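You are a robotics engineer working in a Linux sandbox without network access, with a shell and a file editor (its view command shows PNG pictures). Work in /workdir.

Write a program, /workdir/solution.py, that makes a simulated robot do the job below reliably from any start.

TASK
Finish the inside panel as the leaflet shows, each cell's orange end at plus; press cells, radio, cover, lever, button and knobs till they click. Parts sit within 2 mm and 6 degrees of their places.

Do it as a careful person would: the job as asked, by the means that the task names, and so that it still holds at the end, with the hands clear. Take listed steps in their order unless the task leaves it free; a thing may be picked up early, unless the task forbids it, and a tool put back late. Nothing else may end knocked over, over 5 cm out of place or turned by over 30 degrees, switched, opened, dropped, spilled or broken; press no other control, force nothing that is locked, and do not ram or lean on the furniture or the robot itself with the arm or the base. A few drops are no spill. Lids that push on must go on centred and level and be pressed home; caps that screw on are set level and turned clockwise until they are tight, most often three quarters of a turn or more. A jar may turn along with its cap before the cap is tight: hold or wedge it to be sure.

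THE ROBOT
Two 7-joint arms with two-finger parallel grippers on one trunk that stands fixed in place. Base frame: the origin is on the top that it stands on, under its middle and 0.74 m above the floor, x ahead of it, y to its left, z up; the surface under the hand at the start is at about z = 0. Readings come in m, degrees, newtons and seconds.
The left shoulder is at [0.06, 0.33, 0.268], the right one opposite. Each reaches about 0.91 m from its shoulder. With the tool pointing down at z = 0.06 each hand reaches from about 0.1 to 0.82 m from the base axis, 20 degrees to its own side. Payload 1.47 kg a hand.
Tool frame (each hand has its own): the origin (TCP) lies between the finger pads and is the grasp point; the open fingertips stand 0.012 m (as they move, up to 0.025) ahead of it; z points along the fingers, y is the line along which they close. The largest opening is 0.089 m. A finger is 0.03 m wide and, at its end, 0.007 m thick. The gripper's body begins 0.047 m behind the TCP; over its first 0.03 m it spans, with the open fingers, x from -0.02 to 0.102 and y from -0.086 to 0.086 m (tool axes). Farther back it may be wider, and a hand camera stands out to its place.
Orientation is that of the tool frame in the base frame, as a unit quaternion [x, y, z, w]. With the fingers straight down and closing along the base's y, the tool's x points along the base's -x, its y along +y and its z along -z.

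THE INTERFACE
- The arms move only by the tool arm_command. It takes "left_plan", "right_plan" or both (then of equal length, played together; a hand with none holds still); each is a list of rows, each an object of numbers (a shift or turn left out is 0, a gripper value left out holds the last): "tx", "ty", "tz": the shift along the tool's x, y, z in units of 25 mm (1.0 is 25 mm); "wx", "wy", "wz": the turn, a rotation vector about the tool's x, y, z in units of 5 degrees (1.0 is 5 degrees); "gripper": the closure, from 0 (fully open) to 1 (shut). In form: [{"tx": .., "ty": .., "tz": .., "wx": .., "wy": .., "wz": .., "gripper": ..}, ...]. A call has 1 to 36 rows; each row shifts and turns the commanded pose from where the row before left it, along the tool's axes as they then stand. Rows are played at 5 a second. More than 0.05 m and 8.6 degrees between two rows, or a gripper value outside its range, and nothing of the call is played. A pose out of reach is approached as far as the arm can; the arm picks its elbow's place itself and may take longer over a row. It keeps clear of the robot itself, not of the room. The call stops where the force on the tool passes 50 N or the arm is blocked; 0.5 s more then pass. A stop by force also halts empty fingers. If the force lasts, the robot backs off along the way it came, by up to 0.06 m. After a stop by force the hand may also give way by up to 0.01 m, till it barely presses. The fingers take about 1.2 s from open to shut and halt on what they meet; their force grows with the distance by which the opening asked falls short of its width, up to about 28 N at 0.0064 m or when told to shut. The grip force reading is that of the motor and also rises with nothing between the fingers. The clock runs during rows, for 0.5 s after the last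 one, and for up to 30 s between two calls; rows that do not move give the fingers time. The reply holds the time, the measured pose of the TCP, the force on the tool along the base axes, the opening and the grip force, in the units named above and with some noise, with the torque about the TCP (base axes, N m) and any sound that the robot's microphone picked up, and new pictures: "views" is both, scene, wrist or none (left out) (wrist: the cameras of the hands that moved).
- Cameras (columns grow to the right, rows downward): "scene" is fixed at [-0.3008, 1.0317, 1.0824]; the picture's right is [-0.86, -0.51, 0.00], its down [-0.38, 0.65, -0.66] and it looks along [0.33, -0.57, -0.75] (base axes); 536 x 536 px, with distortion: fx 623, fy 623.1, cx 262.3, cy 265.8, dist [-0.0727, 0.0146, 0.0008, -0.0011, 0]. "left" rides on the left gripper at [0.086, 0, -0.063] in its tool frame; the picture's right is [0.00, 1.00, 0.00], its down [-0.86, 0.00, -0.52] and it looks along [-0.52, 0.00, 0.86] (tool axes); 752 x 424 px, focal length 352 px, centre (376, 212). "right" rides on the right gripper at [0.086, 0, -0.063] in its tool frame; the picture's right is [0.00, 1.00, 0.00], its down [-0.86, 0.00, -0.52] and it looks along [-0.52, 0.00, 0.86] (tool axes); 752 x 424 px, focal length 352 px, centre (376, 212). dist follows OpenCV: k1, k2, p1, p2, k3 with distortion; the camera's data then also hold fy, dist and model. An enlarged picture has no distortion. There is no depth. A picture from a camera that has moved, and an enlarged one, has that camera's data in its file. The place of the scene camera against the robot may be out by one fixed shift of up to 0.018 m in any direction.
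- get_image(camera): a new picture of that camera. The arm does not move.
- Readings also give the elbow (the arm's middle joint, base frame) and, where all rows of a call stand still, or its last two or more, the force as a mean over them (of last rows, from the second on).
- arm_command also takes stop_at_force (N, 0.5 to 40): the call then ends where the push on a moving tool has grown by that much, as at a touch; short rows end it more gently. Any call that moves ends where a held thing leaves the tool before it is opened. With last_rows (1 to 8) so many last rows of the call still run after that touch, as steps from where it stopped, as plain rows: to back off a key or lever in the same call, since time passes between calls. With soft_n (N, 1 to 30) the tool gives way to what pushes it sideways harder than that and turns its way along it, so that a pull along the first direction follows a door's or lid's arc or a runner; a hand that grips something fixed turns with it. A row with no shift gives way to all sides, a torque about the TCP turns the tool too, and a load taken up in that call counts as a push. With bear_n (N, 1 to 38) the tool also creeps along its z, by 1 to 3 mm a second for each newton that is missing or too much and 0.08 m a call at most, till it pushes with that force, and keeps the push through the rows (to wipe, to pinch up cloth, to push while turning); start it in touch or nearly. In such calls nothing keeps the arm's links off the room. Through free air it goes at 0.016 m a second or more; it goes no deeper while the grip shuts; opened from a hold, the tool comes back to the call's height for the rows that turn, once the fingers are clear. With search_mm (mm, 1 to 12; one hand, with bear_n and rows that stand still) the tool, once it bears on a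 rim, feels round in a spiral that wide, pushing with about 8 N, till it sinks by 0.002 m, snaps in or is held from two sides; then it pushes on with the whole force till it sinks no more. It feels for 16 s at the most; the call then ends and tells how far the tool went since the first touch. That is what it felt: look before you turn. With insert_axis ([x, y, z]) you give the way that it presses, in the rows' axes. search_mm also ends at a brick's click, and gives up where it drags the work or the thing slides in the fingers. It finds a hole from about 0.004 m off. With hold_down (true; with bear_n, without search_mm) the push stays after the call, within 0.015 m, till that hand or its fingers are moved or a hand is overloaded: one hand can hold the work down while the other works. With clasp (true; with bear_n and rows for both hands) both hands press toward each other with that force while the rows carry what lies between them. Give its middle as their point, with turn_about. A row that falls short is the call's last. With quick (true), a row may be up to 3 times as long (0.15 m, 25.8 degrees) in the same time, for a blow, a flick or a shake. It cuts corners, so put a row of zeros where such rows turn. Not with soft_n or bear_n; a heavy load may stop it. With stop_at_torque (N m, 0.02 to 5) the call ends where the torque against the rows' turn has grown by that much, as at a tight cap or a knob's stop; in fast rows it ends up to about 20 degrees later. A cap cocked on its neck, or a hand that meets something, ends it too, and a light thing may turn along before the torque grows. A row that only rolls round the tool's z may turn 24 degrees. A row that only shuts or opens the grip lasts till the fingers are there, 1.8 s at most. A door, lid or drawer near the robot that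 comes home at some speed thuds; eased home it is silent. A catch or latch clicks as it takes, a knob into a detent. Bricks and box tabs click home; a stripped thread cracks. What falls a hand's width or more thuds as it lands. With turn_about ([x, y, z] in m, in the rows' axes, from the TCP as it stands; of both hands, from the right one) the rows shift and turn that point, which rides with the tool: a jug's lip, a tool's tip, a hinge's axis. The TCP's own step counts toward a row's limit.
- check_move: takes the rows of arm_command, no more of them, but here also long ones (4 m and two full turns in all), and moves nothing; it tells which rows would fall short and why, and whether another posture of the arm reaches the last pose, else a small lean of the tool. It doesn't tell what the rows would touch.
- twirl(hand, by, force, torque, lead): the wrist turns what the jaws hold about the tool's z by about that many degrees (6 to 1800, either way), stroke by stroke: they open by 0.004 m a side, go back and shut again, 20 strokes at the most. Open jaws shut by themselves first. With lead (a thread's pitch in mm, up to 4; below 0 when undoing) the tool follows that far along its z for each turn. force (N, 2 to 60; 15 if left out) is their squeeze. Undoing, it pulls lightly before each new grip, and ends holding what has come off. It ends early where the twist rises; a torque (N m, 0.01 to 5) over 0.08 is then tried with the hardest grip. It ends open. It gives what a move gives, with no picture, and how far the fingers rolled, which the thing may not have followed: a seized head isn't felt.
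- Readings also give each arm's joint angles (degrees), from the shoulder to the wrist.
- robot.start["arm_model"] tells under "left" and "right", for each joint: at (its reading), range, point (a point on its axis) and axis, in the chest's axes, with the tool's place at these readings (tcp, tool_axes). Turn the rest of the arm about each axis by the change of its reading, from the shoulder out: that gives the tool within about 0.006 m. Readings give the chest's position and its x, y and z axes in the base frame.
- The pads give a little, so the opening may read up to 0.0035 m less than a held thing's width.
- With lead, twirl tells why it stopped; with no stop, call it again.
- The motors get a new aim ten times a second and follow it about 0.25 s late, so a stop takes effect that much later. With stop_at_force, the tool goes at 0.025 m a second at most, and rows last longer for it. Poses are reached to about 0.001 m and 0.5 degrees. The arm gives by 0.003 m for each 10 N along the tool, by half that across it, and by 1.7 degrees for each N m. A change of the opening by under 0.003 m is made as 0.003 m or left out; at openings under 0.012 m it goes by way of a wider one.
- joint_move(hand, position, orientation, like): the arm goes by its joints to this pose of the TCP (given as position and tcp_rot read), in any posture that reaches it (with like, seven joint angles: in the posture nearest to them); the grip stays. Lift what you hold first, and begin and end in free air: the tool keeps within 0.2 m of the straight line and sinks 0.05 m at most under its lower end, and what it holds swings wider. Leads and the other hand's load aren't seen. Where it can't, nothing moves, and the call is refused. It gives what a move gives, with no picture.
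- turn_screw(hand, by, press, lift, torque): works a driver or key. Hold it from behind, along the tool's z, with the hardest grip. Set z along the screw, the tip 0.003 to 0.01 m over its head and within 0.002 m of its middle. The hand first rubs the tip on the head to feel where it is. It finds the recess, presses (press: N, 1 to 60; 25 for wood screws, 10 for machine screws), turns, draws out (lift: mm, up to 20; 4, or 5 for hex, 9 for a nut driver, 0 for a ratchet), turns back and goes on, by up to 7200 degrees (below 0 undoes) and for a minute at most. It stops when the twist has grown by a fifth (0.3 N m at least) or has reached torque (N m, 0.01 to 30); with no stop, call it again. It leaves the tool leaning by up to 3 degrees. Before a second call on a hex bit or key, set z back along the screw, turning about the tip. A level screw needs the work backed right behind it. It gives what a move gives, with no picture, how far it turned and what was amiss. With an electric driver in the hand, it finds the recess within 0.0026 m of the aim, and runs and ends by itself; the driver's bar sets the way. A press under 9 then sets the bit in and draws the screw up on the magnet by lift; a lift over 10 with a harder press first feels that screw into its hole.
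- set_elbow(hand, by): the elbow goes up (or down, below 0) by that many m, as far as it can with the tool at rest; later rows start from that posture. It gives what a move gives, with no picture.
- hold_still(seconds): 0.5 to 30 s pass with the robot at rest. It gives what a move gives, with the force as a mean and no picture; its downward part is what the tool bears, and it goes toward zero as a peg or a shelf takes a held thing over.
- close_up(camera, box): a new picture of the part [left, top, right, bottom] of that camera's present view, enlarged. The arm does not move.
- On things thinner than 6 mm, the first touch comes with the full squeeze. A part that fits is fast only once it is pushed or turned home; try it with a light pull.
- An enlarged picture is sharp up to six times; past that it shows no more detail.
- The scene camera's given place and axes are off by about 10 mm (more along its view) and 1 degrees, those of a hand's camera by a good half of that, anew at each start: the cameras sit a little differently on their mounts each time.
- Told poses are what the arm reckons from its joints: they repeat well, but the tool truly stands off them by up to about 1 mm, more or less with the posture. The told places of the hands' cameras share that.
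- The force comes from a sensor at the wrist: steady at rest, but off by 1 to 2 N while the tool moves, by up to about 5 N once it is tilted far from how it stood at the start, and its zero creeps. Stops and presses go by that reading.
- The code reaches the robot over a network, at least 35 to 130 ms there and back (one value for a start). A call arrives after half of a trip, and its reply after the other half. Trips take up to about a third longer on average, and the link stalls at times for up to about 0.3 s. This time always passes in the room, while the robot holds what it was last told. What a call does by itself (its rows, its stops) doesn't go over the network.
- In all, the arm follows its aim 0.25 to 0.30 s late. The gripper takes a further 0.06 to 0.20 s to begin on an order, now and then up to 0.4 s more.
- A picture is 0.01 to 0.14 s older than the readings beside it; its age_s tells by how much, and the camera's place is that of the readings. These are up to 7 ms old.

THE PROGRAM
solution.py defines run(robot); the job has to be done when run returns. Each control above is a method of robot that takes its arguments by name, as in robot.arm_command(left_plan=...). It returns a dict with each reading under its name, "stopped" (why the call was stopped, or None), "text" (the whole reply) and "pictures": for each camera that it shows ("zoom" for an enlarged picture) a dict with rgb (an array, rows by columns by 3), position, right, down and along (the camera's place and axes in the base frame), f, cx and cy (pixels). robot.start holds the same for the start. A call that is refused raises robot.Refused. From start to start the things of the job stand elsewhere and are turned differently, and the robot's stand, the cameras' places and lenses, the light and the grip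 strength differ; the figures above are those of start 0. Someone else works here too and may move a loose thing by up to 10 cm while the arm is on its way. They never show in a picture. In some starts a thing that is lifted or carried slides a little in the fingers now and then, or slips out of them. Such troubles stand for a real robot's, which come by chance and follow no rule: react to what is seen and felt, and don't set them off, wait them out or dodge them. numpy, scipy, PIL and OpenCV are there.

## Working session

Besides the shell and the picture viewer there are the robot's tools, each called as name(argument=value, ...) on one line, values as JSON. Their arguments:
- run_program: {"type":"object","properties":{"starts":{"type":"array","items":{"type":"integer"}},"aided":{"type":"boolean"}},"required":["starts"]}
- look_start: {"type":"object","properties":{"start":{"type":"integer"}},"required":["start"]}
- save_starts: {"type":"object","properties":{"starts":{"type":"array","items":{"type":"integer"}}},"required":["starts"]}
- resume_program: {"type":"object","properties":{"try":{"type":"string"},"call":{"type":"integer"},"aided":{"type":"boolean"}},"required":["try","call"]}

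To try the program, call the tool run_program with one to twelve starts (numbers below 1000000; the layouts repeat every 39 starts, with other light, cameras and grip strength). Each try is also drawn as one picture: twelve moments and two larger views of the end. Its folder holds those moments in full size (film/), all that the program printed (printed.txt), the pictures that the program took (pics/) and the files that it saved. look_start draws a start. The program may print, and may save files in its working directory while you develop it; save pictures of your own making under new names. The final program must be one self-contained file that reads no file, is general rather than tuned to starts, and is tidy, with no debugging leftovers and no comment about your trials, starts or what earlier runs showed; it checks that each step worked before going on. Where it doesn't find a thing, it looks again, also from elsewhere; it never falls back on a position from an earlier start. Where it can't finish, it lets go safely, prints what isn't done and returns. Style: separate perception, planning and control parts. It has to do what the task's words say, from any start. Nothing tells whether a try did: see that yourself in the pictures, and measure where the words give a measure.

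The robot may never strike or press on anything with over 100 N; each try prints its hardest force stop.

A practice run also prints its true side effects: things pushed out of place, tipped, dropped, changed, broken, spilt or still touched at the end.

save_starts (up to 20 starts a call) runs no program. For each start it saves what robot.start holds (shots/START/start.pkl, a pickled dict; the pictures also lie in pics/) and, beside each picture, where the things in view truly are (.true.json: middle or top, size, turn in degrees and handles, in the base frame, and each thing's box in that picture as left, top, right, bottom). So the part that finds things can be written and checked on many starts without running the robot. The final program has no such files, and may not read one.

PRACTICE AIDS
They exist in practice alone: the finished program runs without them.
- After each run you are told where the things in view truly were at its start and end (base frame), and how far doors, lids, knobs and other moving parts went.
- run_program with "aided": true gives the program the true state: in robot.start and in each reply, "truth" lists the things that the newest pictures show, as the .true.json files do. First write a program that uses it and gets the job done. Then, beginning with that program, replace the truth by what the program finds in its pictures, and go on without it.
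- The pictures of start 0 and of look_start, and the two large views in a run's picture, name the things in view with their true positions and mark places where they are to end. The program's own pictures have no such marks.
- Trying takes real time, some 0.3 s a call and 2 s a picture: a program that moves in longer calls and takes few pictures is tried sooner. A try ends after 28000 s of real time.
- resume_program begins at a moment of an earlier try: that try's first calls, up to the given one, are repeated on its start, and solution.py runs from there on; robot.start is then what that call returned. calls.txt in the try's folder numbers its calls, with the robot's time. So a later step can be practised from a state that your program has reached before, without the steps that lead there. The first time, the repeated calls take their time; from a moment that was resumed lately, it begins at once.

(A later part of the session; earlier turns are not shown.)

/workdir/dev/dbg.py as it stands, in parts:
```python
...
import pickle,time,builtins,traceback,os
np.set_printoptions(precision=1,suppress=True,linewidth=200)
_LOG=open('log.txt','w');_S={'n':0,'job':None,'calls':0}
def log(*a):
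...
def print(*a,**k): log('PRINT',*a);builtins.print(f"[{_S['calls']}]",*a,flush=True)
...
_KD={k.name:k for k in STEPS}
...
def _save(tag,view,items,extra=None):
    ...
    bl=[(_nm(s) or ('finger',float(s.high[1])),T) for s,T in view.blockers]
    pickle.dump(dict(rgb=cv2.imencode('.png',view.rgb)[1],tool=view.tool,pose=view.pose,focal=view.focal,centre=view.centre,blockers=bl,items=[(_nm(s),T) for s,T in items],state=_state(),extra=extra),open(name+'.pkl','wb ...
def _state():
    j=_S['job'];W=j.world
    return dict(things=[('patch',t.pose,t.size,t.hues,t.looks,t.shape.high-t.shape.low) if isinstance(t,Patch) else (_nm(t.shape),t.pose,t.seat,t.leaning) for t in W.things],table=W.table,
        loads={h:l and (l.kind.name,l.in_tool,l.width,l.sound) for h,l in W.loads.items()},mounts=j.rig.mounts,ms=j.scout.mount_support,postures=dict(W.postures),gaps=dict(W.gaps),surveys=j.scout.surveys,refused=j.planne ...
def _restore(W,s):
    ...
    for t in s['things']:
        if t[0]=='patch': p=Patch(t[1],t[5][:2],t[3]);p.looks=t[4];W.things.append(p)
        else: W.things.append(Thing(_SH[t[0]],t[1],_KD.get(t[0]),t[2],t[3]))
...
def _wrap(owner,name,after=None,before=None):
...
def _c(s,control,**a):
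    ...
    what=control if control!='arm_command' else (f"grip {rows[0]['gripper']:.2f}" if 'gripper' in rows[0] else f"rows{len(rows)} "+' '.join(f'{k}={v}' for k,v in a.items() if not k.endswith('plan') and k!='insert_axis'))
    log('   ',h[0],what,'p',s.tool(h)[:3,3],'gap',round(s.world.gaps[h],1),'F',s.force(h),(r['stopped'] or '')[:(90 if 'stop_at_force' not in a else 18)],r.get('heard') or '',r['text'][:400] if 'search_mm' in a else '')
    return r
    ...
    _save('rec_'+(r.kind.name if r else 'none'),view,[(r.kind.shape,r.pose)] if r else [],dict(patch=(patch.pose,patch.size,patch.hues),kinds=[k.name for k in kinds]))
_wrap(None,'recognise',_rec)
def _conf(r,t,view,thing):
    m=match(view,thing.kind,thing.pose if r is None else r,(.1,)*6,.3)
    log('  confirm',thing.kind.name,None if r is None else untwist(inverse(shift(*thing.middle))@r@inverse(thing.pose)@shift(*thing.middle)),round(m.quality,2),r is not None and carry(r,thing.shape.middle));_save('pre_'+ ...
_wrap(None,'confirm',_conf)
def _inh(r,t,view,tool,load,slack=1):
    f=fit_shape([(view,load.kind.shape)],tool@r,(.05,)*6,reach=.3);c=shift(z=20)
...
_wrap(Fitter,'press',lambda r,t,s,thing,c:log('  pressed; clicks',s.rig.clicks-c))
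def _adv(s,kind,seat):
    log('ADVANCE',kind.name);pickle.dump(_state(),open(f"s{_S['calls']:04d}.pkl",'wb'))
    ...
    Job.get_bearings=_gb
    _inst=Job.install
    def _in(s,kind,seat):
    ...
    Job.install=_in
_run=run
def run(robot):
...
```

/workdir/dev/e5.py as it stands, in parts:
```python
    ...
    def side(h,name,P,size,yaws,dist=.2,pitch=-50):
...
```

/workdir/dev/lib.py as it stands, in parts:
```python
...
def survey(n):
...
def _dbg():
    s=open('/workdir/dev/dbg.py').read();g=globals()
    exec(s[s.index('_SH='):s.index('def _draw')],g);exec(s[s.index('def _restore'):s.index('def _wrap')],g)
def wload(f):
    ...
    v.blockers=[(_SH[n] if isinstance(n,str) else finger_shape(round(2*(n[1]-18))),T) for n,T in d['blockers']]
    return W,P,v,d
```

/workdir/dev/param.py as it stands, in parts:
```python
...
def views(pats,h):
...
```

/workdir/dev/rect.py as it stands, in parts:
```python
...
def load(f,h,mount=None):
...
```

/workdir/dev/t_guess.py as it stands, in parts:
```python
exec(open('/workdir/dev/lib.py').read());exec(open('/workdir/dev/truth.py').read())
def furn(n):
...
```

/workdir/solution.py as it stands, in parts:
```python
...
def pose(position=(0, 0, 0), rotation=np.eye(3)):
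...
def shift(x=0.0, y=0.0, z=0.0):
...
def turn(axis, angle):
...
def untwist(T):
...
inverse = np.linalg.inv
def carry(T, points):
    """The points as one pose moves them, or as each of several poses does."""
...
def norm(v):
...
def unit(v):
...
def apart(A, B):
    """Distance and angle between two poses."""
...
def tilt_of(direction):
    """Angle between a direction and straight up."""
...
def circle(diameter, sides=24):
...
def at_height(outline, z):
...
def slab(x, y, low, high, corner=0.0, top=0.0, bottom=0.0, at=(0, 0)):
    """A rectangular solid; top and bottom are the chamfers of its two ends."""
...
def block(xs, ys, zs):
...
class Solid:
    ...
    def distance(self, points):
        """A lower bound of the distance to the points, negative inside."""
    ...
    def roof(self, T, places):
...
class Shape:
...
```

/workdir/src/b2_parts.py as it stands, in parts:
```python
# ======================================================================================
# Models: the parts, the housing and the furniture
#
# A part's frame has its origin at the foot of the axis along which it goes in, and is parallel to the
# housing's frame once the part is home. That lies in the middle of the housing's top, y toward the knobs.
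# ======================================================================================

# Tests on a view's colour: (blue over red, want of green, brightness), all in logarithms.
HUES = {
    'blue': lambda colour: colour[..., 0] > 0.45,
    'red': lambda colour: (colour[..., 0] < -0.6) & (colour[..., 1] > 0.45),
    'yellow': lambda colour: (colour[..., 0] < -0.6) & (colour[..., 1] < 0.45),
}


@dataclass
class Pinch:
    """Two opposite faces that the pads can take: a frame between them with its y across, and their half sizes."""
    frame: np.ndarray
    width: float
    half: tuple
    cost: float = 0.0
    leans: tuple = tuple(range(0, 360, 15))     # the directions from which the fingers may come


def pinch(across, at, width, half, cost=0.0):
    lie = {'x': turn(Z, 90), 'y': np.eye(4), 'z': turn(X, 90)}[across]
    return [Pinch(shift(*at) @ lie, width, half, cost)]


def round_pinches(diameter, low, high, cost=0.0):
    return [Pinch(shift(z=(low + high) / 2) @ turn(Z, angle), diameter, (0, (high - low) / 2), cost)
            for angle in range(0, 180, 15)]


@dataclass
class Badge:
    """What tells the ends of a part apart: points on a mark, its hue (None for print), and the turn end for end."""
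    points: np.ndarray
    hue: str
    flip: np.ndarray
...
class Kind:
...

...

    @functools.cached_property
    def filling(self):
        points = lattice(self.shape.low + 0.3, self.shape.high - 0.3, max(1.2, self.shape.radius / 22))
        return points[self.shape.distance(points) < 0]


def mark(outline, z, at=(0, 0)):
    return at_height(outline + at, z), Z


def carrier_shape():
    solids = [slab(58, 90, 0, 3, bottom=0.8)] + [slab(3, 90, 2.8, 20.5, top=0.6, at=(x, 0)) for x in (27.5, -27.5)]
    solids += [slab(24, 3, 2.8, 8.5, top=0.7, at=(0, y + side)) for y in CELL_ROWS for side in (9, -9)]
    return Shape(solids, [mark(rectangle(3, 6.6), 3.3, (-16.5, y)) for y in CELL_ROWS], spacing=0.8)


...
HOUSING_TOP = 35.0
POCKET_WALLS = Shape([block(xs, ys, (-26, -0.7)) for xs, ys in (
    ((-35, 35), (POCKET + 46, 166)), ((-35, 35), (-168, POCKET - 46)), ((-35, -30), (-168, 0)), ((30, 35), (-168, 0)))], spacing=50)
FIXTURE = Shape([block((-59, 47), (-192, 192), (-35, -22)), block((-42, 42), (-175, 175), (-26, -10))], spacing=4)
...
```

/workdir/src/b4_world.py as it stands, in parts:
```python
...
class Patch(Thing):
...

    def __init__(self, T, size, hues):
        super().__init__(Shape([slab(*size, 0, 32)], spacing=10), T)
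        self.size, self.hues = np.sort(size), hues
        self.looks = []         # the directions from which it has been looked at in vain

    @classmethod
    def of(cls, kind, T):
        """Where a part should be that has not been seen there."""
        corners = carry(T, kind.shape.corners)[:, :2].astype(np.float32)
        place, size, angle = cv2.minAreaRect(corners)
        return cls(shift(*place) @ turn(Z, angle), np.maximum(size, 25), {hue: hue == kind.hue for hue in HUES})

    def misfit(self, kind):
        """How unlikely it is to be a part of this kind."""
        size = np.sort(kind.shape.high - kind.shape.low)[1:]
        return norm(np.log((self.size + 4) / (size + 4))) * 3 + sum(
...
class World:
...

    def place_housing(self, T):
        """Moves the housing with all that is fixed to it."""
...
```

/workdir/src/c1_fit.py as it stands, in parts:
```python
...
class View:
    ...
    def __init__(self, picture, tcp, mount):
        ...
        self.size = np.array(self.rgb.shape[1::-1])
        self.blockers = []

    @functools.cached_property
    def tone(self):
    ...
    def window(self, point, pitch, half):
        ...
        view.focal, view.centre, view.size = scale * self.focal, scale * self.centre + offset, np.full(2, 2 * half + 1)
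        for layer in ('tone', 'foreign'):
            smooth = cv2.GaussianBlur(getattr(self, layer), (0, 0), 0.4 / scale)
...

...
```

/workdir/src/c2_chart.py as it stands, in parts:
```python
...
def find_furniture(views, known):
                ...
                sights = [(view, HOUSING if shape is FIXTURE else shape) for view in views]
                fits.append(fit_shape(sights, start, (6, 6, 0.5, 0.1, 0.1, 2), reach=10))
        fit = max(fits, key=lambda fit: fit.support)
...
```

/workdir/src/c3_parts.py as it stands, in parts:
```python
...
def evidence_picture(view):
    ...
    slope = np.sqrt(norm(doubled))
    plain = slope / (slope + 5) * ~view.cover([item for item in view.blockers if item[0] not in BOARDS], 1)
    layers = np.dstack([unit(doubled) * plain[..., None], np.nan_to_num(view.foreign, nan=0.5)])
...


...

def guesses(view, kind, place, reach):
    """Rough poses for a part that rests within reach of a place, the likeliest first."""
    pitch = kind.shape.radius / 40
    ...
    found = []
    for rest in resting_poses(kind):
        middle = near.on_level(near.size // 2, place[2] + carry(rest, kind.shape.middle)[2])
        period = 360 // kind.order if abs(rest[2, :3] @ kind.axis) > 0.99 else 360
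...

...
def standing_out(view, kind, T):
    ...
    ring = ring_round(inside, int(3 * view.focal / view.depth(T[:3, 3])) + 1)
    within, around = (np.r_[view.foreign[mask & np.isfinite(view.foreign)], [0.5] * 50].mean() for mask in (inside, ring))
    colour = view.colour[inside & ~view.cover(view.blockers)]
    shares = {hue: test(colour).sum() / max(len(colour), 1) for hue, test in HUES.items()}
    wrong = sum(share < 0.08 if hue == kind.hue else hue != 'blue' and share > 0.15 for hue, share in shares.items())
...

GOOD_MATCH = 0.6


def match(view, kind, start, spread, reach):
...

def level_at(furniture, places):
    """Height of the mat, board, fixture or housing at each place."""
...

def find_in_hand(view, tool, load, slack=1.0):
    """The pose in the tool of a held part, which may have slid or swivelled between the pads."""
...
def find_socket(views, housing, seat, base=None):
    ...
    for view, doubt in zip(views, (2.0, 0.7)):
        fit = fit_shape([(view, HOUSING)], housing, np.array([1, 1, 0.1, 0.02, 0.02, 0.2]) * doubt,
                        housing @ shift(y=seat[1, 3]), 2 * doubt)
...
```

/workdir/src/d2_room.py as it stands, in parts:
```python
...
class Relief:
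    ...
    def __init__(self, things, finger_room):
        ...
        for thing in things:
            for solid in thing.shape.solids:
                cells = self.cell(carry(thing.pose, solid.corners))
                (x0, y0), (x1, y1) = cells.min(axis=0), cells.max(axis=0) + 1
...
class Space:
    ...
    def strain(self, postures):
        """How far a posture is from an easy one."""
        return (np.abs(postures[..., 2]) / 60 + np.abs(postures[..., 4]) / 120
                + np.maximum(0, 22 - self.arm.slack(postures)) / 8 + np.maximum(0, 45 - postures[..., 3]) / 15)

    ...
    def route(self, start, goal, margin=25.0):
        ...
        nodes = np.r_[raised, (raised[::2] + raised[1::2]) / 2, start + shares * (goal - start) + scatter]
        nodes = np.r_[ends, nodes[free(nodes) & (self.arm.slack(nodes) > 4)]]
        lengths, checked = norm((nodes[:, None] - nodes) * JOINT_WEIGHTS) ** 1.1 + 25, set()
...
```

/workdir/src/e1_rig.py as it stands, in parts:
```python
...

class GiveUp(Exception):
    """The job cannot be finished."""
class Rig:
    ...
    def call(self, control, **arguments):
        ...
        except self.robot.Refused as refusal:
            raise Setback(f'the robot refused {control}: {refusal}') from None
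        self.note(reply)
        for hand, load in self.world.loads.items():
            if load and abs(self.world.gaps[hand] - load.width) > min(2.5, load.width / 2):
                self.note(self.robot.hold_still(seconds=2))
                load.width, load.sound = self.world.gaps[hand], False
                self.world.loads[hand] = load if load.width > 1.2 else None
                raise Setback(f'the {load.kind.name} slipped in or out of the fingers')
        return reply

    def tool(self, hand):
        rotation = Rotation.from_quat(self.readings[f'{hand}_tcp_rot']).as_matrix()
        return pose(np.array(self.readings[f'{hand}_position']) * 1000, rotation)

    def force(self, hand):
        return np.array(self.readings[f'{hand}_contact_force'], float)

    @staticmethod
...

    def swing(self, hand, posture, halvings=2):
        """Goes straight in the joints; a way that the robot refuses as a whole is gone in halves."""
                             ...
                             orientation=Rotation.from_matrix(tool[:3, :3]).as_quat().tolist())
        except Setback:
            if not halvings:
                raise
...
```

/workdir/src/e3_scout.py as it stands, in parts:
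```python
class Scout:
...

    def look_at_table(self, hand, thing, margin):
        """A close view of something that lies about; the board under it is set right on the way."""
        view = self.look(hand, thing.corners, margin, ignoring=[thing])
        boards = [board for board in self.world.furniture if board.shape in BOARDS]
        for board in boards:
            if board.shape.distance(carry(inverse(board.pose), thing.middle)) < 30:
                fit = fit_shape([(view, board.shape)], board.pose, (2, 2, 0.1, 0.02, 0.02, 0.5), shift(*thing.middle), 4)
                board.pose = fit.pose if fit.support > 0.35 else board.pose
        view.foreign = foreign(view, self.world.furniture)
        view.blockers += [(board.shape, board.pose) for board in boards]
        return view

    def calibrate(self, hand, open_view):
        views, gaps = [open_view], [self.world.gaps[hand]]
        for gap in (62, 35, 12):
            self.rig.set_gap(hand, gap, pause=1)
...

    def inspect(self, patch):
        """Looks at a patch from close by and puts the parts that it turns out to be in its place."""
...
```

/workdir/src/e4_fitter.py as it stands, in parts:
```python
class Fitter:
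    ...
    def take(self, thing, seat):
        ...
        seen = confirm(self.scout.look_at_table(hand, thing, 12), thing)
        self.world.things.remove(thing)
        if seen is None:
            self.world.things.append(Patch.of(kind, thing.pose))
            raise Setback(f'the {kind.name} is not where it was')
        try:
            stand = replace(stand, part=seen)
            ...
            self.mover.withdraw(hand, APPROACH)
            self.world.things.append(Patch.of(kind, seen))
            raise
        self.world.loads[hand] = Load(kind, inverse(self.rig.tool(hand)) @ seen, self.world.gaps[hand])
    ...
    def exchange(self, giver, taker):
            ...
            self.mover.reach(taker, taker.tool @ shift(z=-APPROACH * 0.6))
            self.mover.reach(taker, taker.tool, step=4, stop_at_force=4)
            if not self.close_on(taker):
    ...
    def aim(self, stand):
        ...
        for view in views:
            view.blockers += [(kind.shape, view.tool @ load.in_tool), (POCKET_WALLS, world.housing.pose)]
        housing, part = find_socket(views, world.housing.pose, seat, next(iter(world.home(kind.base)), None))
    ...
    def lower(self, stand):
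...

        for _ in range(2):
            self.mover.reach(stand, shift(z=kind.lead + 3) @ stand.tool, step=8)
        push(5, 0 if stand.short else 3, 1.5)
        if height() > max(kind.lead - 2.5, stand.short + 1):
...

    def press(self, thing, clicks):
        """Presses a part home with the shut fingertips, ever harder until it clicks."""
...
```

```bash
cd /workdir && python3 - <<'EOF'
import re
def sub(f,a,b,n=1):
    s=open(f).read()
    assert s.count(a)>=1,(f,a)
    if n==1: assert s.count(a)==1,(f,a,s.count(a))
    open(f,'w').write(s.replace(a,b))

# ---- models
sub('src/b2_parts.py','''POCKET_WALLS = Shape([block(xs, ys, (-26, -0.7)) for xs, ys in (
    ((-35, 35), (POCKET + 46, 166)), ((-35, 35), (-168, POCKET - 46)), ((-35, -30), (-168, 0)), ((30, 35), (-168, 0)))], spacing=50)''',
'''POCKET_WALLS = Shape([block(xs, ys, (-26, 0)) for xs, ys in (
    ((-35, 35), (POCKET + 45.5, 166.5)), ((-35, 35), (-168.5, POCKET - 45.5)),
    ((-35, -29.5), (-168, 0)), ((29.5, 35), (-168, 0)))], spacing=50)
SUNKEN = shift(z=-0.7)      # walls that hide what lies in the housing must leave the chamfers of its sockets in sight''')

f='src/b4_world.py'
sub(f,'''    def __init__(self, T, size, hues):
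        super().__init__(Shape([slab(*size, 0, 32)], spacing=10), T)
        self.size, self.hues = np.sort(size), hues
        self.looks = []         # the directions from which it has been looked at in vain

    @classmethod
    def of(cls, kind, T):
        """Where a part should be that has not been seen there."""
        corners = carry(T, kind.shape.corners)[:, :2].astype(np.float32)
        place, size, angle = cv2.minAreaRect(corners)
        return cls(shift(*place) @ turn(Z, angle), np.maximum(size, 25), {hue: hue == kind.hue for hue in HUES})

    def misfit(self, kind):
        """How unlikely it is to be a part of this kind."""
        size''','''    def __init__(self, T, size, hues, stray=None):
        super().__init__(Shape([slab(*size, 0, 32)], spacing=10), T)
        self.size, self.hues = np.sort(size), hues
        self.stray = stray      # the kind of part that was lost hereabouts, and may lie anyhow
        self.looks = []         # the directions from which it has been looked at
        self.views = []

    @classmethod
    def of(cls, kind, T, level=0.0, stray=None):
        """The patch that a part at this pose would make."""
        corners = carry(T, kind.shape.corners)[:, :2].astype(np.float32)
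        place, size, angle = cv2.minAreaRect(corners)
        hues = {hue: hue == kind.hue for hue in HUES}
        return cls(shift(*place, level) @ turn(Z, angle), np.maximum(size, 25), hues, stray)

    def misfit(self, kind):
        """How unlikely it is to be a part of this kind."""
        if self.stray:
            return 0.0 if kind is self.stray else 9.0
        size''')
sub(f,'''    def place_housing(self, T):''','''    def free_seats(self, kind):
        return [seat for seat in kind.seats if all(apart(seat, thing.seat)[0] > 8 for thing in self.home(kind))]

    def level_at(self, places):
        """Height of the mat, board, fixture or housing at each place (x, y)."""
        return np.max([thing.shape.solids[0].roof(thing.pose, places) for thing in self.things
                       if thing.shape in (*BOARDS, FIXTURE, HOUSING)], axis=0, initial=0)

    def lose(self, kind, T):
        """Notes where a part was last known to be."""
        level = self.level_at(carry(T, [kind.shape.middle])[:, :2]).item()
        self.things.append(Patch.of(kind, T, level, stray=kind))

    def place_housing(self, T):''')

# ---- perception
f='src/c1_fit.py'
sub(f,"for layer in ('tone', 'foreign'):","for layer in ('tone', 'foreign', 'taken'):")
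sub(f,'''        self.blockers = []

    @functools''','''        self.blockers = []      # (shape, pose) of what is known to stand in the picture
        self.foreign = None     # for each pixel, how unlike the bare ground it is
        self.taken = None       # for each pixel, whether it shows something on which no part can lie

    @functools''')
sub('src/c2_chart.py',"(6, 6, 0.5, 0.1, 0.1, 2)","(6, 6, 0, 0, 0, 2)")

f='src/c3_parts.py'
sub(f,'''@functools.cache
def resting_poses(kind):
    """The ways in which a part can lie on a level surface, each with its middle over the origin."""
    corners = kind.shape.corners - kind.filling.mean(axis=0)
    faces = ConvexHull(corners).equations
    downs, poses = [], []
    for *down, offset in faces[np.argsort(-faces[:, 3])]:
        T = pose(rotation=Rotation.align_vectors([-Z], [down])[0].as_matrix())
        tipped = unit(at_height(circle(0.1, 12), -1)) @ T[:3, :3]
        stable = (corners @ tipped.T).max(axis=0).min() > 0.02 - offset
        if stable and all((carry(kind.turns, down) @ other).max() < 0.94 for other in downs):
            downs.append(down)
            poses.append(shift(*-carry(T, kind.shape.middle)[:2], -carry(T, kind.shape.corners)[:, 2].min()) @ T)
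    return poses
''','''def turned_down(direction):
    return pose(rotation=Rotation.align_vectors([-Z], [direction])[0].as_matrix())


def poses_on_level(kind, downs):
    """The part with each direction that makes a difference pointing down, its middle over the origin."""
    distinct = []
    for down in downs:
        if all((carry(kind.turns, down) @ other).max() < 0.96 for other in distinct):
            distinct.append(down)
    return [shift(*-carry(T, kind.shape.middle)[:2], -carry(T, kind.shape.corners)[:, 2].min()) @ T
            for T in map(turned_down, distinct)]


@functools.cache
def resting_poses(kind):
    """The ways in which a part can lie on a level surface."""
    corners = kind.shape.corners - kind.filling.mean(axis=0)
    faces = ConvexHull(corners).equations
    tipped = unit(at_height(circle(0.1, 12), -1))
    return poses_on_level(kind, [down for *down, offset in faces[np.argsort(-faces[:, 3])]
                                 if (corners @ (tipped @ turned_down(down)[:3, :3]).T).max(axis=0).min() > 0.02 - offset])


@functools.cache
def leaning_poses(kind, count=110):
    """The ways in which it can lie against something, evenly spread."""
    heights, angles = np.linspace(-0.99, 0.99, count), np.arange(count) * np.pi * (3 - np.sqrt(5))
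    return poses_on_level(kind, np.c_[np.sqrt(1 - heights[:, None] ** 2) * np.c_[np.cos(angles), np.sin(angles)], heights])
''')
sub(f,"plain = slope / (slope + 5) * ~view.cover([item for item in view.blockers if item[0] not in BOARDS], 1)","plain = slope / (slope + 5) * (1 - view.taken)")
sub(f,'''def guesses(view, kind, place, reach):
    """Rough poses for a part that rests within reach of a place, the likeliest first."""''','''def guesses(view, kind, rests, place, reach):
    """Rough poses for a part that lies in one of the given ways within reach of a place, the likeliest first."""''')
sub(f,"    for rest in resting_poses(kind):\n        middle = near","    for rest in rests:\n        middle = near")
sub(f,'''    within, around = (np.r_[view.foreign[mask & np.isfinite(view.foreign)], [0.5] * 50].mean() for mask in (inside, ring))
    colour = view.colour[inside & ~view.cover(view.blockers)]
''','''    within, around = (np.r_[np.nan_to_num(view.foreign[mask & (view.taken == 0)], nan=unknown), [0.5] * 50].mean()
                      for mask, unknown in ((inside, 0.75), (ring, 0.25)))
    colour = view.colour[inside & (view.taken == 0)]
''')
s=open(f).read()
a=s.index('def level_at(');b=s.index('def find_in_hand(')
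s=s[:a]+'''def settled(view, found, world):
    """A rough match made exact: the part rests on the level under it, unless it plainly leans on something."""
    kind, corners = found.kind, carry(found.pose, found.kind.shape.corners)
    low, middle = corners[:, 2].min(), carry(found.pose, kind.shape.middle)
    level = np.median(world.level_at(corners[corners[:, 2] < low + 1, :2]))
    start = shift(*view.on_level(view.project(middle), middle[2] + level - low) - middle) @ found.pose
    lying = match(view, kind, start, (1, 1, 0.2, 0.3, 0.3, 2), 1.5)
    leaning = match(view, kind, start, (2, 2, 2, 6, 6, 4), kind.shape.radius / 6)
    leaning = match(view, kind, leaning.pose, (1, 1, 1, 3, 3, 2), 2)
    tilted = tilt_of((leaning.pose @ inverse(start))[:3, 2]) > 2
    return replace(leaning, leaning=True) if tilted and leaning.quality > lying.quality + 0.04 else lying


def heaviest(matches, count):
    return sorted(matches, key=lambda found: -found.weight)[:count]


def recognise(view, patch, kinds, world):
    """The best match in one view for one of the kinds resting at a patch, or None."""
    place = np.r_[patch.pose[:2, 3], world.level_at(patch.pose[None, :2, 3])]
    rough = [match(view, kind, T, (2, 2, 0.3, 0.3, 0.3, 5), kind.shape.radius / 8) for kind in kinds
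             for T in guesses(view, kind, resting_poses(kind), place, 10 + abs(kind.shape.radius - norm(patch.size) / 2))[:7]]
    exact = [settled(view, found, world) for found in heaviest(rough, 3)]
    return max((found for found in exact if found.quality > GOOD_MATCH), key=lambda found: found.weight, default=None)


def pinned_down(found, view, across):
    """A match from one view, its distance and its tilt set right by a view from another side."""
    kind, middle = found.kind, carry(found.pose, found.kind.shape.middle)
    ray, sights = unit(middle - view.eye), [(view, kind.shape), (across, kind.shape)]
    frames = [shift(*middle + way * ray) @ inverse(turned_down(ray)) for way in (0, -10, 10, -20, 20, -30, 30)]
    fit = max((fit_shape(sights, shift(*frame[:3, 3] - middle) @ found.pose, (1, 1, 5, 4, 4, 2), frame, 6, most=120)
               for frame in frames), key=lambda fit: fit.support)
    fit = fit_shape(sights, fit.pose, (2, 2, 2, 5, 5, 5), shift(*carry(fit.pose, kind.shape.middle)), 2.5, most=250)
    both = [match(each, kind, fit.pose, (0.5, 0.5, 0.5, 0, 0, 0), 1) for each in (view, across)]
    return Match(kind, fit.pose, np.mean([m.quality for m in both]), sum(m.weight for m in both), leaning=True)


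def search(views, patch, kind, world):
    """The match on which two views agree for a part that lies anyhow near a patch, in a seat perhaps; or None."""
    place, reach = patch.pose[:2, 3], STRAY_REACH if patch.stray else norm(patch.size) / 2
    levels = world.level_at(place + np.r_[circle(reach, 8), circle(2 * reach, 16)])
    levels = (levels.min(), levels.max()) if np.ptp(levels) > 15 else (np.median(levels),)
    seats = [shift(z=height) @ world.housing.pose @ seat @ spin for seat in world.free_seats(kind)
             for height in np.linspace(0, kind.lead, 3) for spin in kind.turns[:1 if kind.order > 4 else 2]]
    seats = [T for T in seats if norm(T[:2, 3] - place) < reach + kind.shape.radius]
    best = None
    for rests, count in ((resting_poses(kind), 8), (leaning_poses(kind), 20)):
        for view, across in (views, views[::-1]):
            starts = [T for level in levels for T in guesses(view, kind, rests, np.r_[place, level], reach)[:count]]
            rough = [match(view, kind, T, (2, 2, 2, 7, 7, 6), kind.shape.radius / 5) for T in starts + seats]
            exact = [pinned_down(found, view, across) for found in heaviest(rough, 3)]
            best, = heaviest(exact + [best] * bool(best), 1)
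            if best.quality > GOOD_MATCH + 0.1:
                return best
    return best if best.quality > GOOD_MATCH - 0.1 else None


def right_way_round(views, found):
    """The match, turned end for end if the badge says so; None if the views don't tell."""
    if not found.kind.badge:
        return found
    evidence = sum(badge_evidence(view, found.kind, found.pose) for view in views)
    if abs(evidence) < 0.4:
        return None
    turned = found.pose @ (found.kind.badge.flip if evidence < 0 else np.eye(4))
    return replace(found, pose=match(views[-1], found.kind, turned, (0.5, 0.5, 0.2, 0.3, 0.3, 1), 1).pose)


def confirm(view, thing):
    """The pose of a loose part as a new view shows it, or None if it is no longer there."""
    spread = (2, 2, 1, 2, 2, 2) if thing.leaning else (3, 3, 0.2, 0.3, 0.3, 3)
    found = match(view, thing.kind, thing.pose, spread, 6)
    turned = thing.kind.badge and badge_evidence(view, thing.kind, found.pose) < -0.4
    return found.pose if found.quality > GOOD_MATCH - (0.15 if thing.leaning else 0.08) and not turned else None


def seat_under(thing, world):
    """The free seat that a part lies squarely in or just above, if any."""
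    kind = thing.kind
    for seat in (seat @ spin for seat in world.free_seats(kind) for spin in kind.turns):
        off = untwist(inverse(world.housing.pose @ seat) @ thing.pose)
        if norm((thing.pose - world.housing.pose @ seat)[:2, 3]) < 2 and norm(off[3:]) < 9 and norm(off[:3]) < kind.lead:
            return seat
    return None


'''+s[b:]
s=s.replace("GOOD_MATCH = 0.6\n","GOOD_MATCH = 0.6\nSTRAY_REACH = 40.0\n")
s=s.replace("np.array([1, 1, 0.1, 0.02, 0.02, 0.2]) * doubt","np.array([1, 1, 0, 0, 0, 0.2]) * doubt")
open(f,'w').write(s)

# ---- planning
f='src/d2_room.py'
sub(f,"            for solid in thing.shape.solids:\n                cells","            for solid in (POCKET_WALLS if thing.shape is HOUSING else thing.shape).solids:\n                cells")
sub(f,'''        return (np.abs(postures[..., 2]) / 60 + np.abs(postures[..., 4]) / 120
''','''        return (np.abs(postures[..., 2]) / 60 + np.abs(postures[..., 4]) / 120 + np.clip(25 - postures[..., 5], 0, 40) / 7
''')
sub(f,"nodes[free(nodes) & (self.arm.slack(nodes) > 4)]]","nodes[free(nodes) & (self.arm.slack(nodes) > 4) & (nodes[:, 5] > min(15, *ends[:, 5]) - 1)]]")

# ---- control
f='src/e1_rig.py'
sub(f,'''class GiveUp(Exception):''','''class Blocked(Setback):
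    """An arm cannot go the way that was planned."""


class GiveUp(Exception):''')
sub(f,"raise Setback(f'the robot refused {control}: {refusal}') from None","raise Blocked(f'the robot refused {control}: {refusal}') from None")
sub(f,'''        for hand, load in self.world.loads.items():
            if load and abs(self.world.gaps[hand] - load.width) > min(2.5, load.width / 2):
                self.note(self.robot.hold_still(seconds=2))
                load.width, load.sound = self.world.gaps[hand], False
                self.world.loads[hand] = load if load.width > 1.2 else None
                raise Setback(f'the {load.kind.name} slipped in or out of the fingers')
        return reply
''','''        for hand, load in self.world.loads.items():
            if load and abs(self.world.gaps[hand] - load.width) > min(2.5, load.width / 2):
                self.note_slip(hand, load)
        return reply

    def note_slip(self, hand, load):
        """The gap has changed round a load: once the fingers have shut, it tells whether they still hold it."""
        self.note(self.robot.hold_still(seconds=2))
        load.width, load.sound = self.world.gaps[hand], False
        if load.width > 1.2:
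            raise Setback(f'the {load.kind.name} has turned in the fingers')
        self.world.loads[hand] = None
        self.world.lose(load.kind, self.tool(hand) @ load.in_tool)
        raise Setback(f'the {load.kind.name} slipped out of the fingers')
''')
sub(f,"def swing(self, hand, posture, halvings=2):","def swing(self, hand, posture, halvings=4):")
sub(f,"        except Setback:\n            if not halvings:","        except Blocked:\n            if not halvings:")

open('src/e2_mover.py','w').write('''# ======================================================================================
# Control: the arms' ways
# ======================================================================================

class Mover:
    """Brings the arms to their stands and away again."""

    def __init__(self, rig, planner):
        self.rig, self.planner, self.world = rig, planner, rig.world

    def go(self, hand, posture, slack=2.0):
        if np.abs(self.world.postures[hand] - posture).max() < slack:
            return
        way = self.planner.space(hand).route(self.world.postures[hand], posture)
        if way is None:
            raise Blocked(f'no free way for the {hand} arm')
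        for posture in way:
            if self.rig.swing(hand, posture)['stopped']:
                raise Blocked(f'the {hand} arm was stopped on its way')

    def clear(self, hand, posture):
        """Sends an arm to a resting posture, after the other one if that is in its way."""
        with contextlib.suppress(Blocked):
            if self.planner.space(hand).clearance(posture[None]).min() > 15:
                return self.go(hand, posture, slack=8)
        self.go(OTHER[hand], self.planner.rests(OTHER[hand])[0], slack=8)
        return self.go(hand, posture, slack=8)

    def take_up(self, stand):
        if stand is None:
            raise Blocked('no posture found for the next move')
        if not self.world.loads[stand.hand] and abs(self.world.gaps[stand.hand] - stand.opened) > 1.5:
            self.rig.set_gap(stand.hand, stand.opened)
        try:
            if stand.rest is not None:
                self.clear(OTHER[stand.hand], stand.rest)
            self.go(stand.hand, stand.before)
        except Blocked:
            self.planner.refused.append((stand.hand, stand.tool))
            raise

    def reach(self, stand, target, step=12.0, tolerance=4.0, **options):
        """A straight move that has to arrive; where it doesn't, the stand is not planned again."""
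        self.rig.slide(stand.hand, target, step, pause=0 if options else 1, **options)
        if not np.less(apart(self.rig.tool(stand.hand), target), (tolerance, 2.5)).all():
            self.planner.refused.append((stand.hand, stand.tool))
            raise Blocked(f'the {stand.hand} hand did not arrive')

    def withdraw(self, hand, back=30.0, up=25.0):
        """Back along the fingers, then up."""
        start = self.rig.tool(hand)
        behind = start @ shift(z=-back)
        self.rig.play(hand, self.rig.rows(start, behind, 12) + self.rig.rows(behind, shift(z=up) @ behind, 25))

    def park(self):
        for hand in OTHER:
            self.clear(hand, self.planner.rests(hand)[0])
''')

f='src/e3_scout.py'
s=open(f).read()
s='''# ======================================================================================
# Control: looking
# ======================================================================================

'''+s
a=s.index('    def look_at_table(');b=s.index('    def calibrate(')
s=s[:a]+'''    def look_at_table(self, hand, thing, margin):
        """A close view of something that lies about; the board under it is set right on the way."""
        world, view = self.world, self.look(hand, thing.corners, margin, ignoring=[thing])
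        boards = [board for board in world.furniture if board.shape in BOARDS]
        for board in boards:
            if board.shape.distance(carry(inverse(board.pose), thing.middle)) < 30:
                fit = fit_shape([(view, board.shape)], board.pose, (2, 2, 0, 0, 0, 0.5), shift(*thing.middle), 4)
                board.pose = fit.pose if fit.support > 0.35 else board.pose
        grounds = [other.shape for other in world.home(*STEPS) if other.kind is not CELL]
        view.foreign = foreign(view, world.furniture)
        view.taken = view.cover([item for item in view.blockers if item[0] not in grounds], 1).astype(np.float32)
        view.blockers += [(board.shape, board.pose) for board in boards] + [(POCKET_WALLS, world.housing.pose @ SUNKEN)]
        return view

'''+s[b:]
s=s.replace("                except Setback:\n                    continue","                except Blocked:\n                    continue")
a=s.index('    def inspect(')
s=s[:a]+'''    def face(self, patch):
        """Brings a camera to a new side of the patch; the hand is returned."""
        hand = None if patch.looks else self.watcher(patch)
        patch.looks.append(np.zeros(2))
        if not hand:
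            stand = self.planner.plan_look(patch)
            self.mover.take_up(stand)
            hand = stand.hand
        patch.looks[-1] = unit((carry(self.rig.tool(hand), CAMERA[:3, 3]) - patch.middle)[:2])
        return hand

    def look_round(self, hand, patch):
        """Charts the table round a place where a part is missed; whatever is new there may be that part."""
        world = self.world
        chart = Chart([self.look(hand)], world.besides(*world.patches))
        for new in chart.patches(world.table):
            away = norm((new.middle - patch.middle)[:2])
            known = any(norm((new.middle - old.middle)[:2]) < 20 for old in world.patches if old is not patch)
            if STRAY_REACH / 2 < away < 220 and not known:
                new.stray = patch.stray
                world.things.append(new)
        if chart.bare[chart.inside(patch.middle[:2] + circle(STRAY_REACH))].mean() > 0.9:
            world.things.remove(patch)

    def identify(self, patch, wanted):
        """The part at a patch, or None. One view will do for a part that rests where the survey saw it."""
        kinds = sorted(filter(self.world.free_seats, STEPS), key=patch.misfit)
        kinds = [kind for kind in kinds if patch.misfit(kind) < patch.misfit(kinds[0]) + (4 if patch.views[1:] else 1.3)]
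        found = None if patch.stray else recognise(patch.views[-1], patch, kinds, self.world)
        if not found or found.leaning:
            kind = found.kind if found else wanted
            found = search(patch.views, patch, kind, self.world) if kind and patch.views[1:] else None
        return found and right_way_round(patch.views if found.leaning else patch.views[-1:], found)

    def inspect(self, patch, wanted=None):
        """Looks at a patch from close by and puts the parts that it turns out to be in its place."""
        world = self.world
        if len(patch.looks) >= 3:
            return world.things.remove(patch)
        hand = self.face(patch)
        if patch.stray and not patch.views:
            self.look_round(hand, patch)
        if patch not in world.things:
            return None
        patch.views = patch.views[-1:] + [self.look_at_table(hand, patch, 50 if patch.stray or patch.views else 14)]
        area = patch.size.prod()
        while area > 0.4 * patch.size.prod() and (found := self.identify(patch, wanted)):
            thing = Thing(found.kind.shape, found.pose, found.kind, leaning=found.leaning)
            outline = cv2.convexHull(thing.corners[:, :2].astype(np.float32))
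            explained = [other for other in world.patches if other.stray is thing.kind
                         or cv2.pointPolygonTest(outline, tuple(other.middle[:2]), True) > -8]
            world.things = world.besides(patch, *explained) + [thing]
            for view in patch.views:
                view.blockers.append((thing.shape, thing.pose))
                view.taken[view.cover(view.blockers[-1:], 2)] = 1
            area, wanted = 0 if patch.stray else area - 1.3 * Patch.of(thing.kind, thing.pose).size.prod(), None
        return None

    def suspect_housing(self, kind):
        """What has fallen on the housing or its fixture doesn't show on a chart: each stretch has to be searched."""
        for y in (-125, -60, 0, 60, 125):
            self.world.lose(kind, self.world.housing.pose @ shift(y=y))

    def find(self, kind):
        """A loose part of the kind, with what lies round it known too."""
        world = self.world
        for remedy in (self.survey, lambda: self.suspect_housing(kind), lambda: self.survey(keen=True), None):
            while (likely := [patch for patch in world.patches if patch.misfit(kind) < (5 if remedy else 99)]) and (
                    not world.loose(kind) or any(patch.stray is kind for patch in likely)):
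                with contextlib.suppress(Blocked):
                    self.inspect(min(likely, key=lambda patch: patch.misfit(kind) + len(patch.looks) / 2), kind)
            if world.loose(kind):
                break
            if not remedy:
                raise GiveUp(f'the {kind.name} is nowhere to be seen')
            remedy()
        thing = max(world.loose(kind), key=lambda thing: thing.middle[2])
        while near := [patch for patch in world.patches if len(patch.looks) < 2
                       and norm(patch.middle - thing.middle) < patch.shape.radius + thing.shape.radius + 45]:
            self.inspect(near[0])
        return thing
'''
open(f,'w').write(s)

f='src/e4_fitter.py'
s=open(f).read()
s='''# ======================================================================================
# Control: taking, passing, inserting and pressing
# ======================================================================================

'''+s
open(f,'w').write(s)
sub(f,'''        self.world.things.remove(thing)
        if seen is None:
            self.world.things.append(Patch.of(kind, thing.pose))
            raise Setback(f'the {kind.name} is not where it was')
''','''        if seen is not None and norm(carry(seen, kind.shape.corners) - thing.corners).max() > 3.5:
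            thing.pose = seen
            raise Setback(f'the {kind.name} lies a little otherwise than it seemed')
        self.world.things.remove(thing)
        if seen is None:
            self.world.lose(kind, thing.pose)
            raise Setback(f'the {kind.name} is not where it was')
''')
sub(f,"            self.world.things.append(Patch.of(kind, seen))\n","            self.world.lose(kind, seen)\n")
sub(f,"self.mover.reach(taker, taker.tool, step=4, stop_at_force=4)","self.mover.reach(taker, taker.tool, step=4, tolerance=2.2, stop_at_force=4)")
sub(f,"(POCKET_WALLS, world.housing.pose)]","(POCKET_WALLS, world.housing.pose @ SUNKEN)]")
sub(f,'''        for _ in range(2):
            self.mover.reach(stand, shift(z=kind.lead + 3) @ stand.tool, step=8)
        push(5,''','''        for tolerance in (4, 2):
            self.mover.reach(stand, shift(z=kind.lead + 3) @ stand.tool, 8, tolerance)
        push(6,''')
sub(f,'''            self.world.things.append(Patch.of(kind, thing.pose))
            raise Setback(f'the {kind.name} is not home')''','''            self.world.lose(kind, thing.pose)
            raise Setback(f'the {kind.name} is not home')''')
sub(f,'''    def press(self, thing, clicks):''','''    def adopt(self, thing, seat):
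        """Presses home a part that has fallen squarely into a seat."""
        thing.seat, thing.pose = seat, self.world.housing.pose @ seat
        self.press(thing, self.rig.clicks)

    def press(self, thing, clicks):''')

open('src/f_job.py','w').write('''# ======================================================================================
# The job
# ======================================================================================

class Job:
    MOVES = 30                  # the most that are spent on one part

    def __init__(self, robot):
        self.world = World(robot.start)
        self.rig, self.planner = Rig(robot, self.world), Planner(self.world)
        self.mover = Mover(self.rig, self.planner)
        self.scout = Scout(self.mover)
        self.fitter = Fitter(self.scout)
        self.adopted = False

    def holder(self):
        return next((hand for hand, load in self.world.loads.items() if load), None)

    def get_bearings(self):
        for hand in OTHER:
            tool = self.rig.tool(hand)
            self.rig.slide(hand, shift(z=max(0, 330 - tool[2, 3])) @ tool, step=40)
        for _ in range(3):
            self.scout.survey()
            if self.world.housing and self.world.with_shape(EASEL):
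                return
        if not self.world.housing:
            raise GiveUp('the housing is nowhere to be seen')

    def fetch(self, kind, place):
        thing = self.scout.find(kind)
        seat = None if self.adopted else seat_under(thing, self.world)
        self.adopted = seat is not None
        if self.adopted:
            self.fitter.adopt(thing, seat)
        else:
            self.fitter.take(thing, place)

    def advance(self, kind):
        """The next move that brings a part nearer to its seat."""
        hand, place = self.holder(), self.world.housing.pose @ self.world.free_seats(kind)[0]
        if not hand:
            self.fetch(kind, place)
        elif not self.world.loads[hand].sound:
            self.fitter.set_down(hand)
        elif stand := self.planner.plan_put(hand, place):
            self.fitter.insert(stand)
        elif stands := self.planner.plan_exchange(hand, place):
            self.fitter.exchange(*stands)
        else:
            self.fitter.set_down(hand)

    def install(self, kind):
        """Fills one more seat of the kind."""
        before, self.planner.refused, self.adopted = len(self.world.home(kind)), [], False
        for _ in range(self.MOVES):
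            try:
                self.advance(kind)
            except Setback as setback:
                print(f'Trying again: {setback}.')
            if len(self.world.home(kind)) > before:
                return
        raise GiveUp(f'the {kind.name} could not be fitted')

    def finish(self):
        """Leaves the hands empty and clear."""
        for step in (lambda: self.holder() and self.fitter.set_down(self.holder()), self.mover.park) * 2:
            with contextlib.suppress(Setback):
                step()


def run(robot):
    job = Job(robot)
    try:
        job.get_bearings()
        for kind in STEPS:
            while job.world.free_seats(kind):
                job.install(kind)
        print('All parts are fitted.')
    except (GiveUp, Setback) as reason:
        missing = [kind.name for kind in STEPS if job.world.free_seats(kind)]
        print(f'Stopped, as {reason}. Not fitted: {", ".join(missing)}.')
    finally:
        job.finish()
''')

# ---- debugging hooks
f='dev/dbg.py'
sub(f,"t.looks,t.shape.high-t.shape.low)","t.looks,t.shape.high-t.shape.low,t.stray and t.stray.name)")
sub(f,"p=Patch(t[1],t[5][:2],t[3]);p.looks=t[4]","p=Patch(t[1],t[5][:2],t[3],_KD.get(t[6]) if len(t)>6 else None);p.looks=t[4]")
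sub(f,"def _adv(s,kind,seat):","def _adv(s,kind):")
s=open(f).read()
a=s.index("    _inst=Job.install");b=s.index("_run=run")
s=s[:a]+s[b:]
s=s.replace("_wrap(None,'recognise',_rec)","""_wrap(None,'recognise',_rec)
def _sea(r,t,views,patch,kind,world):
    log('  search',f'{t:.0f}s',patch.pose[:3,3],patch.size,kind.name,'->',r and (round(r.quality,2),carry(r.pose,r.kind.shape.middle),round(float(tilt_of(r.pose[:3,2]))),kind.badge and [round(float(badge_evidence(v,kind,r.pose)),1) for v in views]))
    for k,v in enumerate(views): _save(f'sea{k}_'+kind.name,v,[(kind.shape,r.pose)] if r else [],dict(patch=(patch.pose,patch.size,patch.hues,patch.stray and patch.stray.name),kind=kind.name))
_wrap(None,'search',_sea)
_wrap(Scout,'look_round',lambda r,t,s,h,p:log('  look round',p in s.world.things,[(q.pose[:2,3].round().tolist(),q.size.round().tolist()) for q in s.world.patches if q.stray]))""")
s=s.replace("r['text'][:400] if 'search_mm' in a else '')","(r['stopped'] or '')[90:300] if 'search_mm' in a or 'stop_at_force' not in a else '')")
s=s.replace("blockers=bl,","blockers=bl,foreign=None if view.foreign is None else cv2.imencode('.png',np.nan_to_num(view.foreign*200,nan=255).astype(np.uint8))[1],taken=None if view.taken is None else cv2.imencode('.png',view.taken.astype(np.uint8))[1],")
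s=s.replace("np.set_printoptions(precision=1,suppress=True,linewidth=200)","np.set_printoptions(precision=1,suppress=True,linewidth=200,legacy='1.25')")
open(f,'w').write(s)
sub('dev/lib.py',"    return W,P,v,d","""    if d.get('foreign') is not None:
        v.foreign=cv2.imdecode(d['foreign'],0).astype(np.float32);v.foreign=np.where(v.foreign==255,np.nan,v.foreign/200).astype(np.float32);v.taken=cv2.imdecode(d['taken'],0).astype(np.float32)
    return W,P,v,d""")
EOF
rm -f dev/resume.txt; dev/build.sh dev/dbg.py; python3 -m pyflakes solution.py 2>&1 | head; cat > /tmp/t.py <<'EOF'
exec(open('/workdir/dev/lib.py').read())
for k in STEPS: print(k.name,len(resting_poses(k)),len(leaning_poses(k)),[round(float(tilt_of(T[:3,2]))) for T in resting_poses(k)])
EOF
OMP_NUM_THREADS=1 python3 /tmp/t.py
```

```text
2471 solution.py
python3.13: No module named pyflakes
radio 4 55 [90, 180, 0, 90]
carrier 6 110 [0, 180, 90, 90, 90, 90]
cell 3 9 [157, 90, 90]
cover 4 55 [0, 180, 90, 90]
cassette 9 55 [0, 180, 124, 124, 124, 90, 90, 90, 90]
spindle 3 28 [90, 0, 180]
lever 9 110 [180, 76, 76, 20, 57, 57, 36, 36, 66]
button 4 10 [180, 44, 0, 90]
privacy knob 12 55 [120, 180, 94, 94, 90, 90, 44, 51, 51, 52, 53, 0]
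thumb knob 12 55 [128, 180, 39, 96, 96, 48, 48, 90, 51, 52, 52, 0]
```

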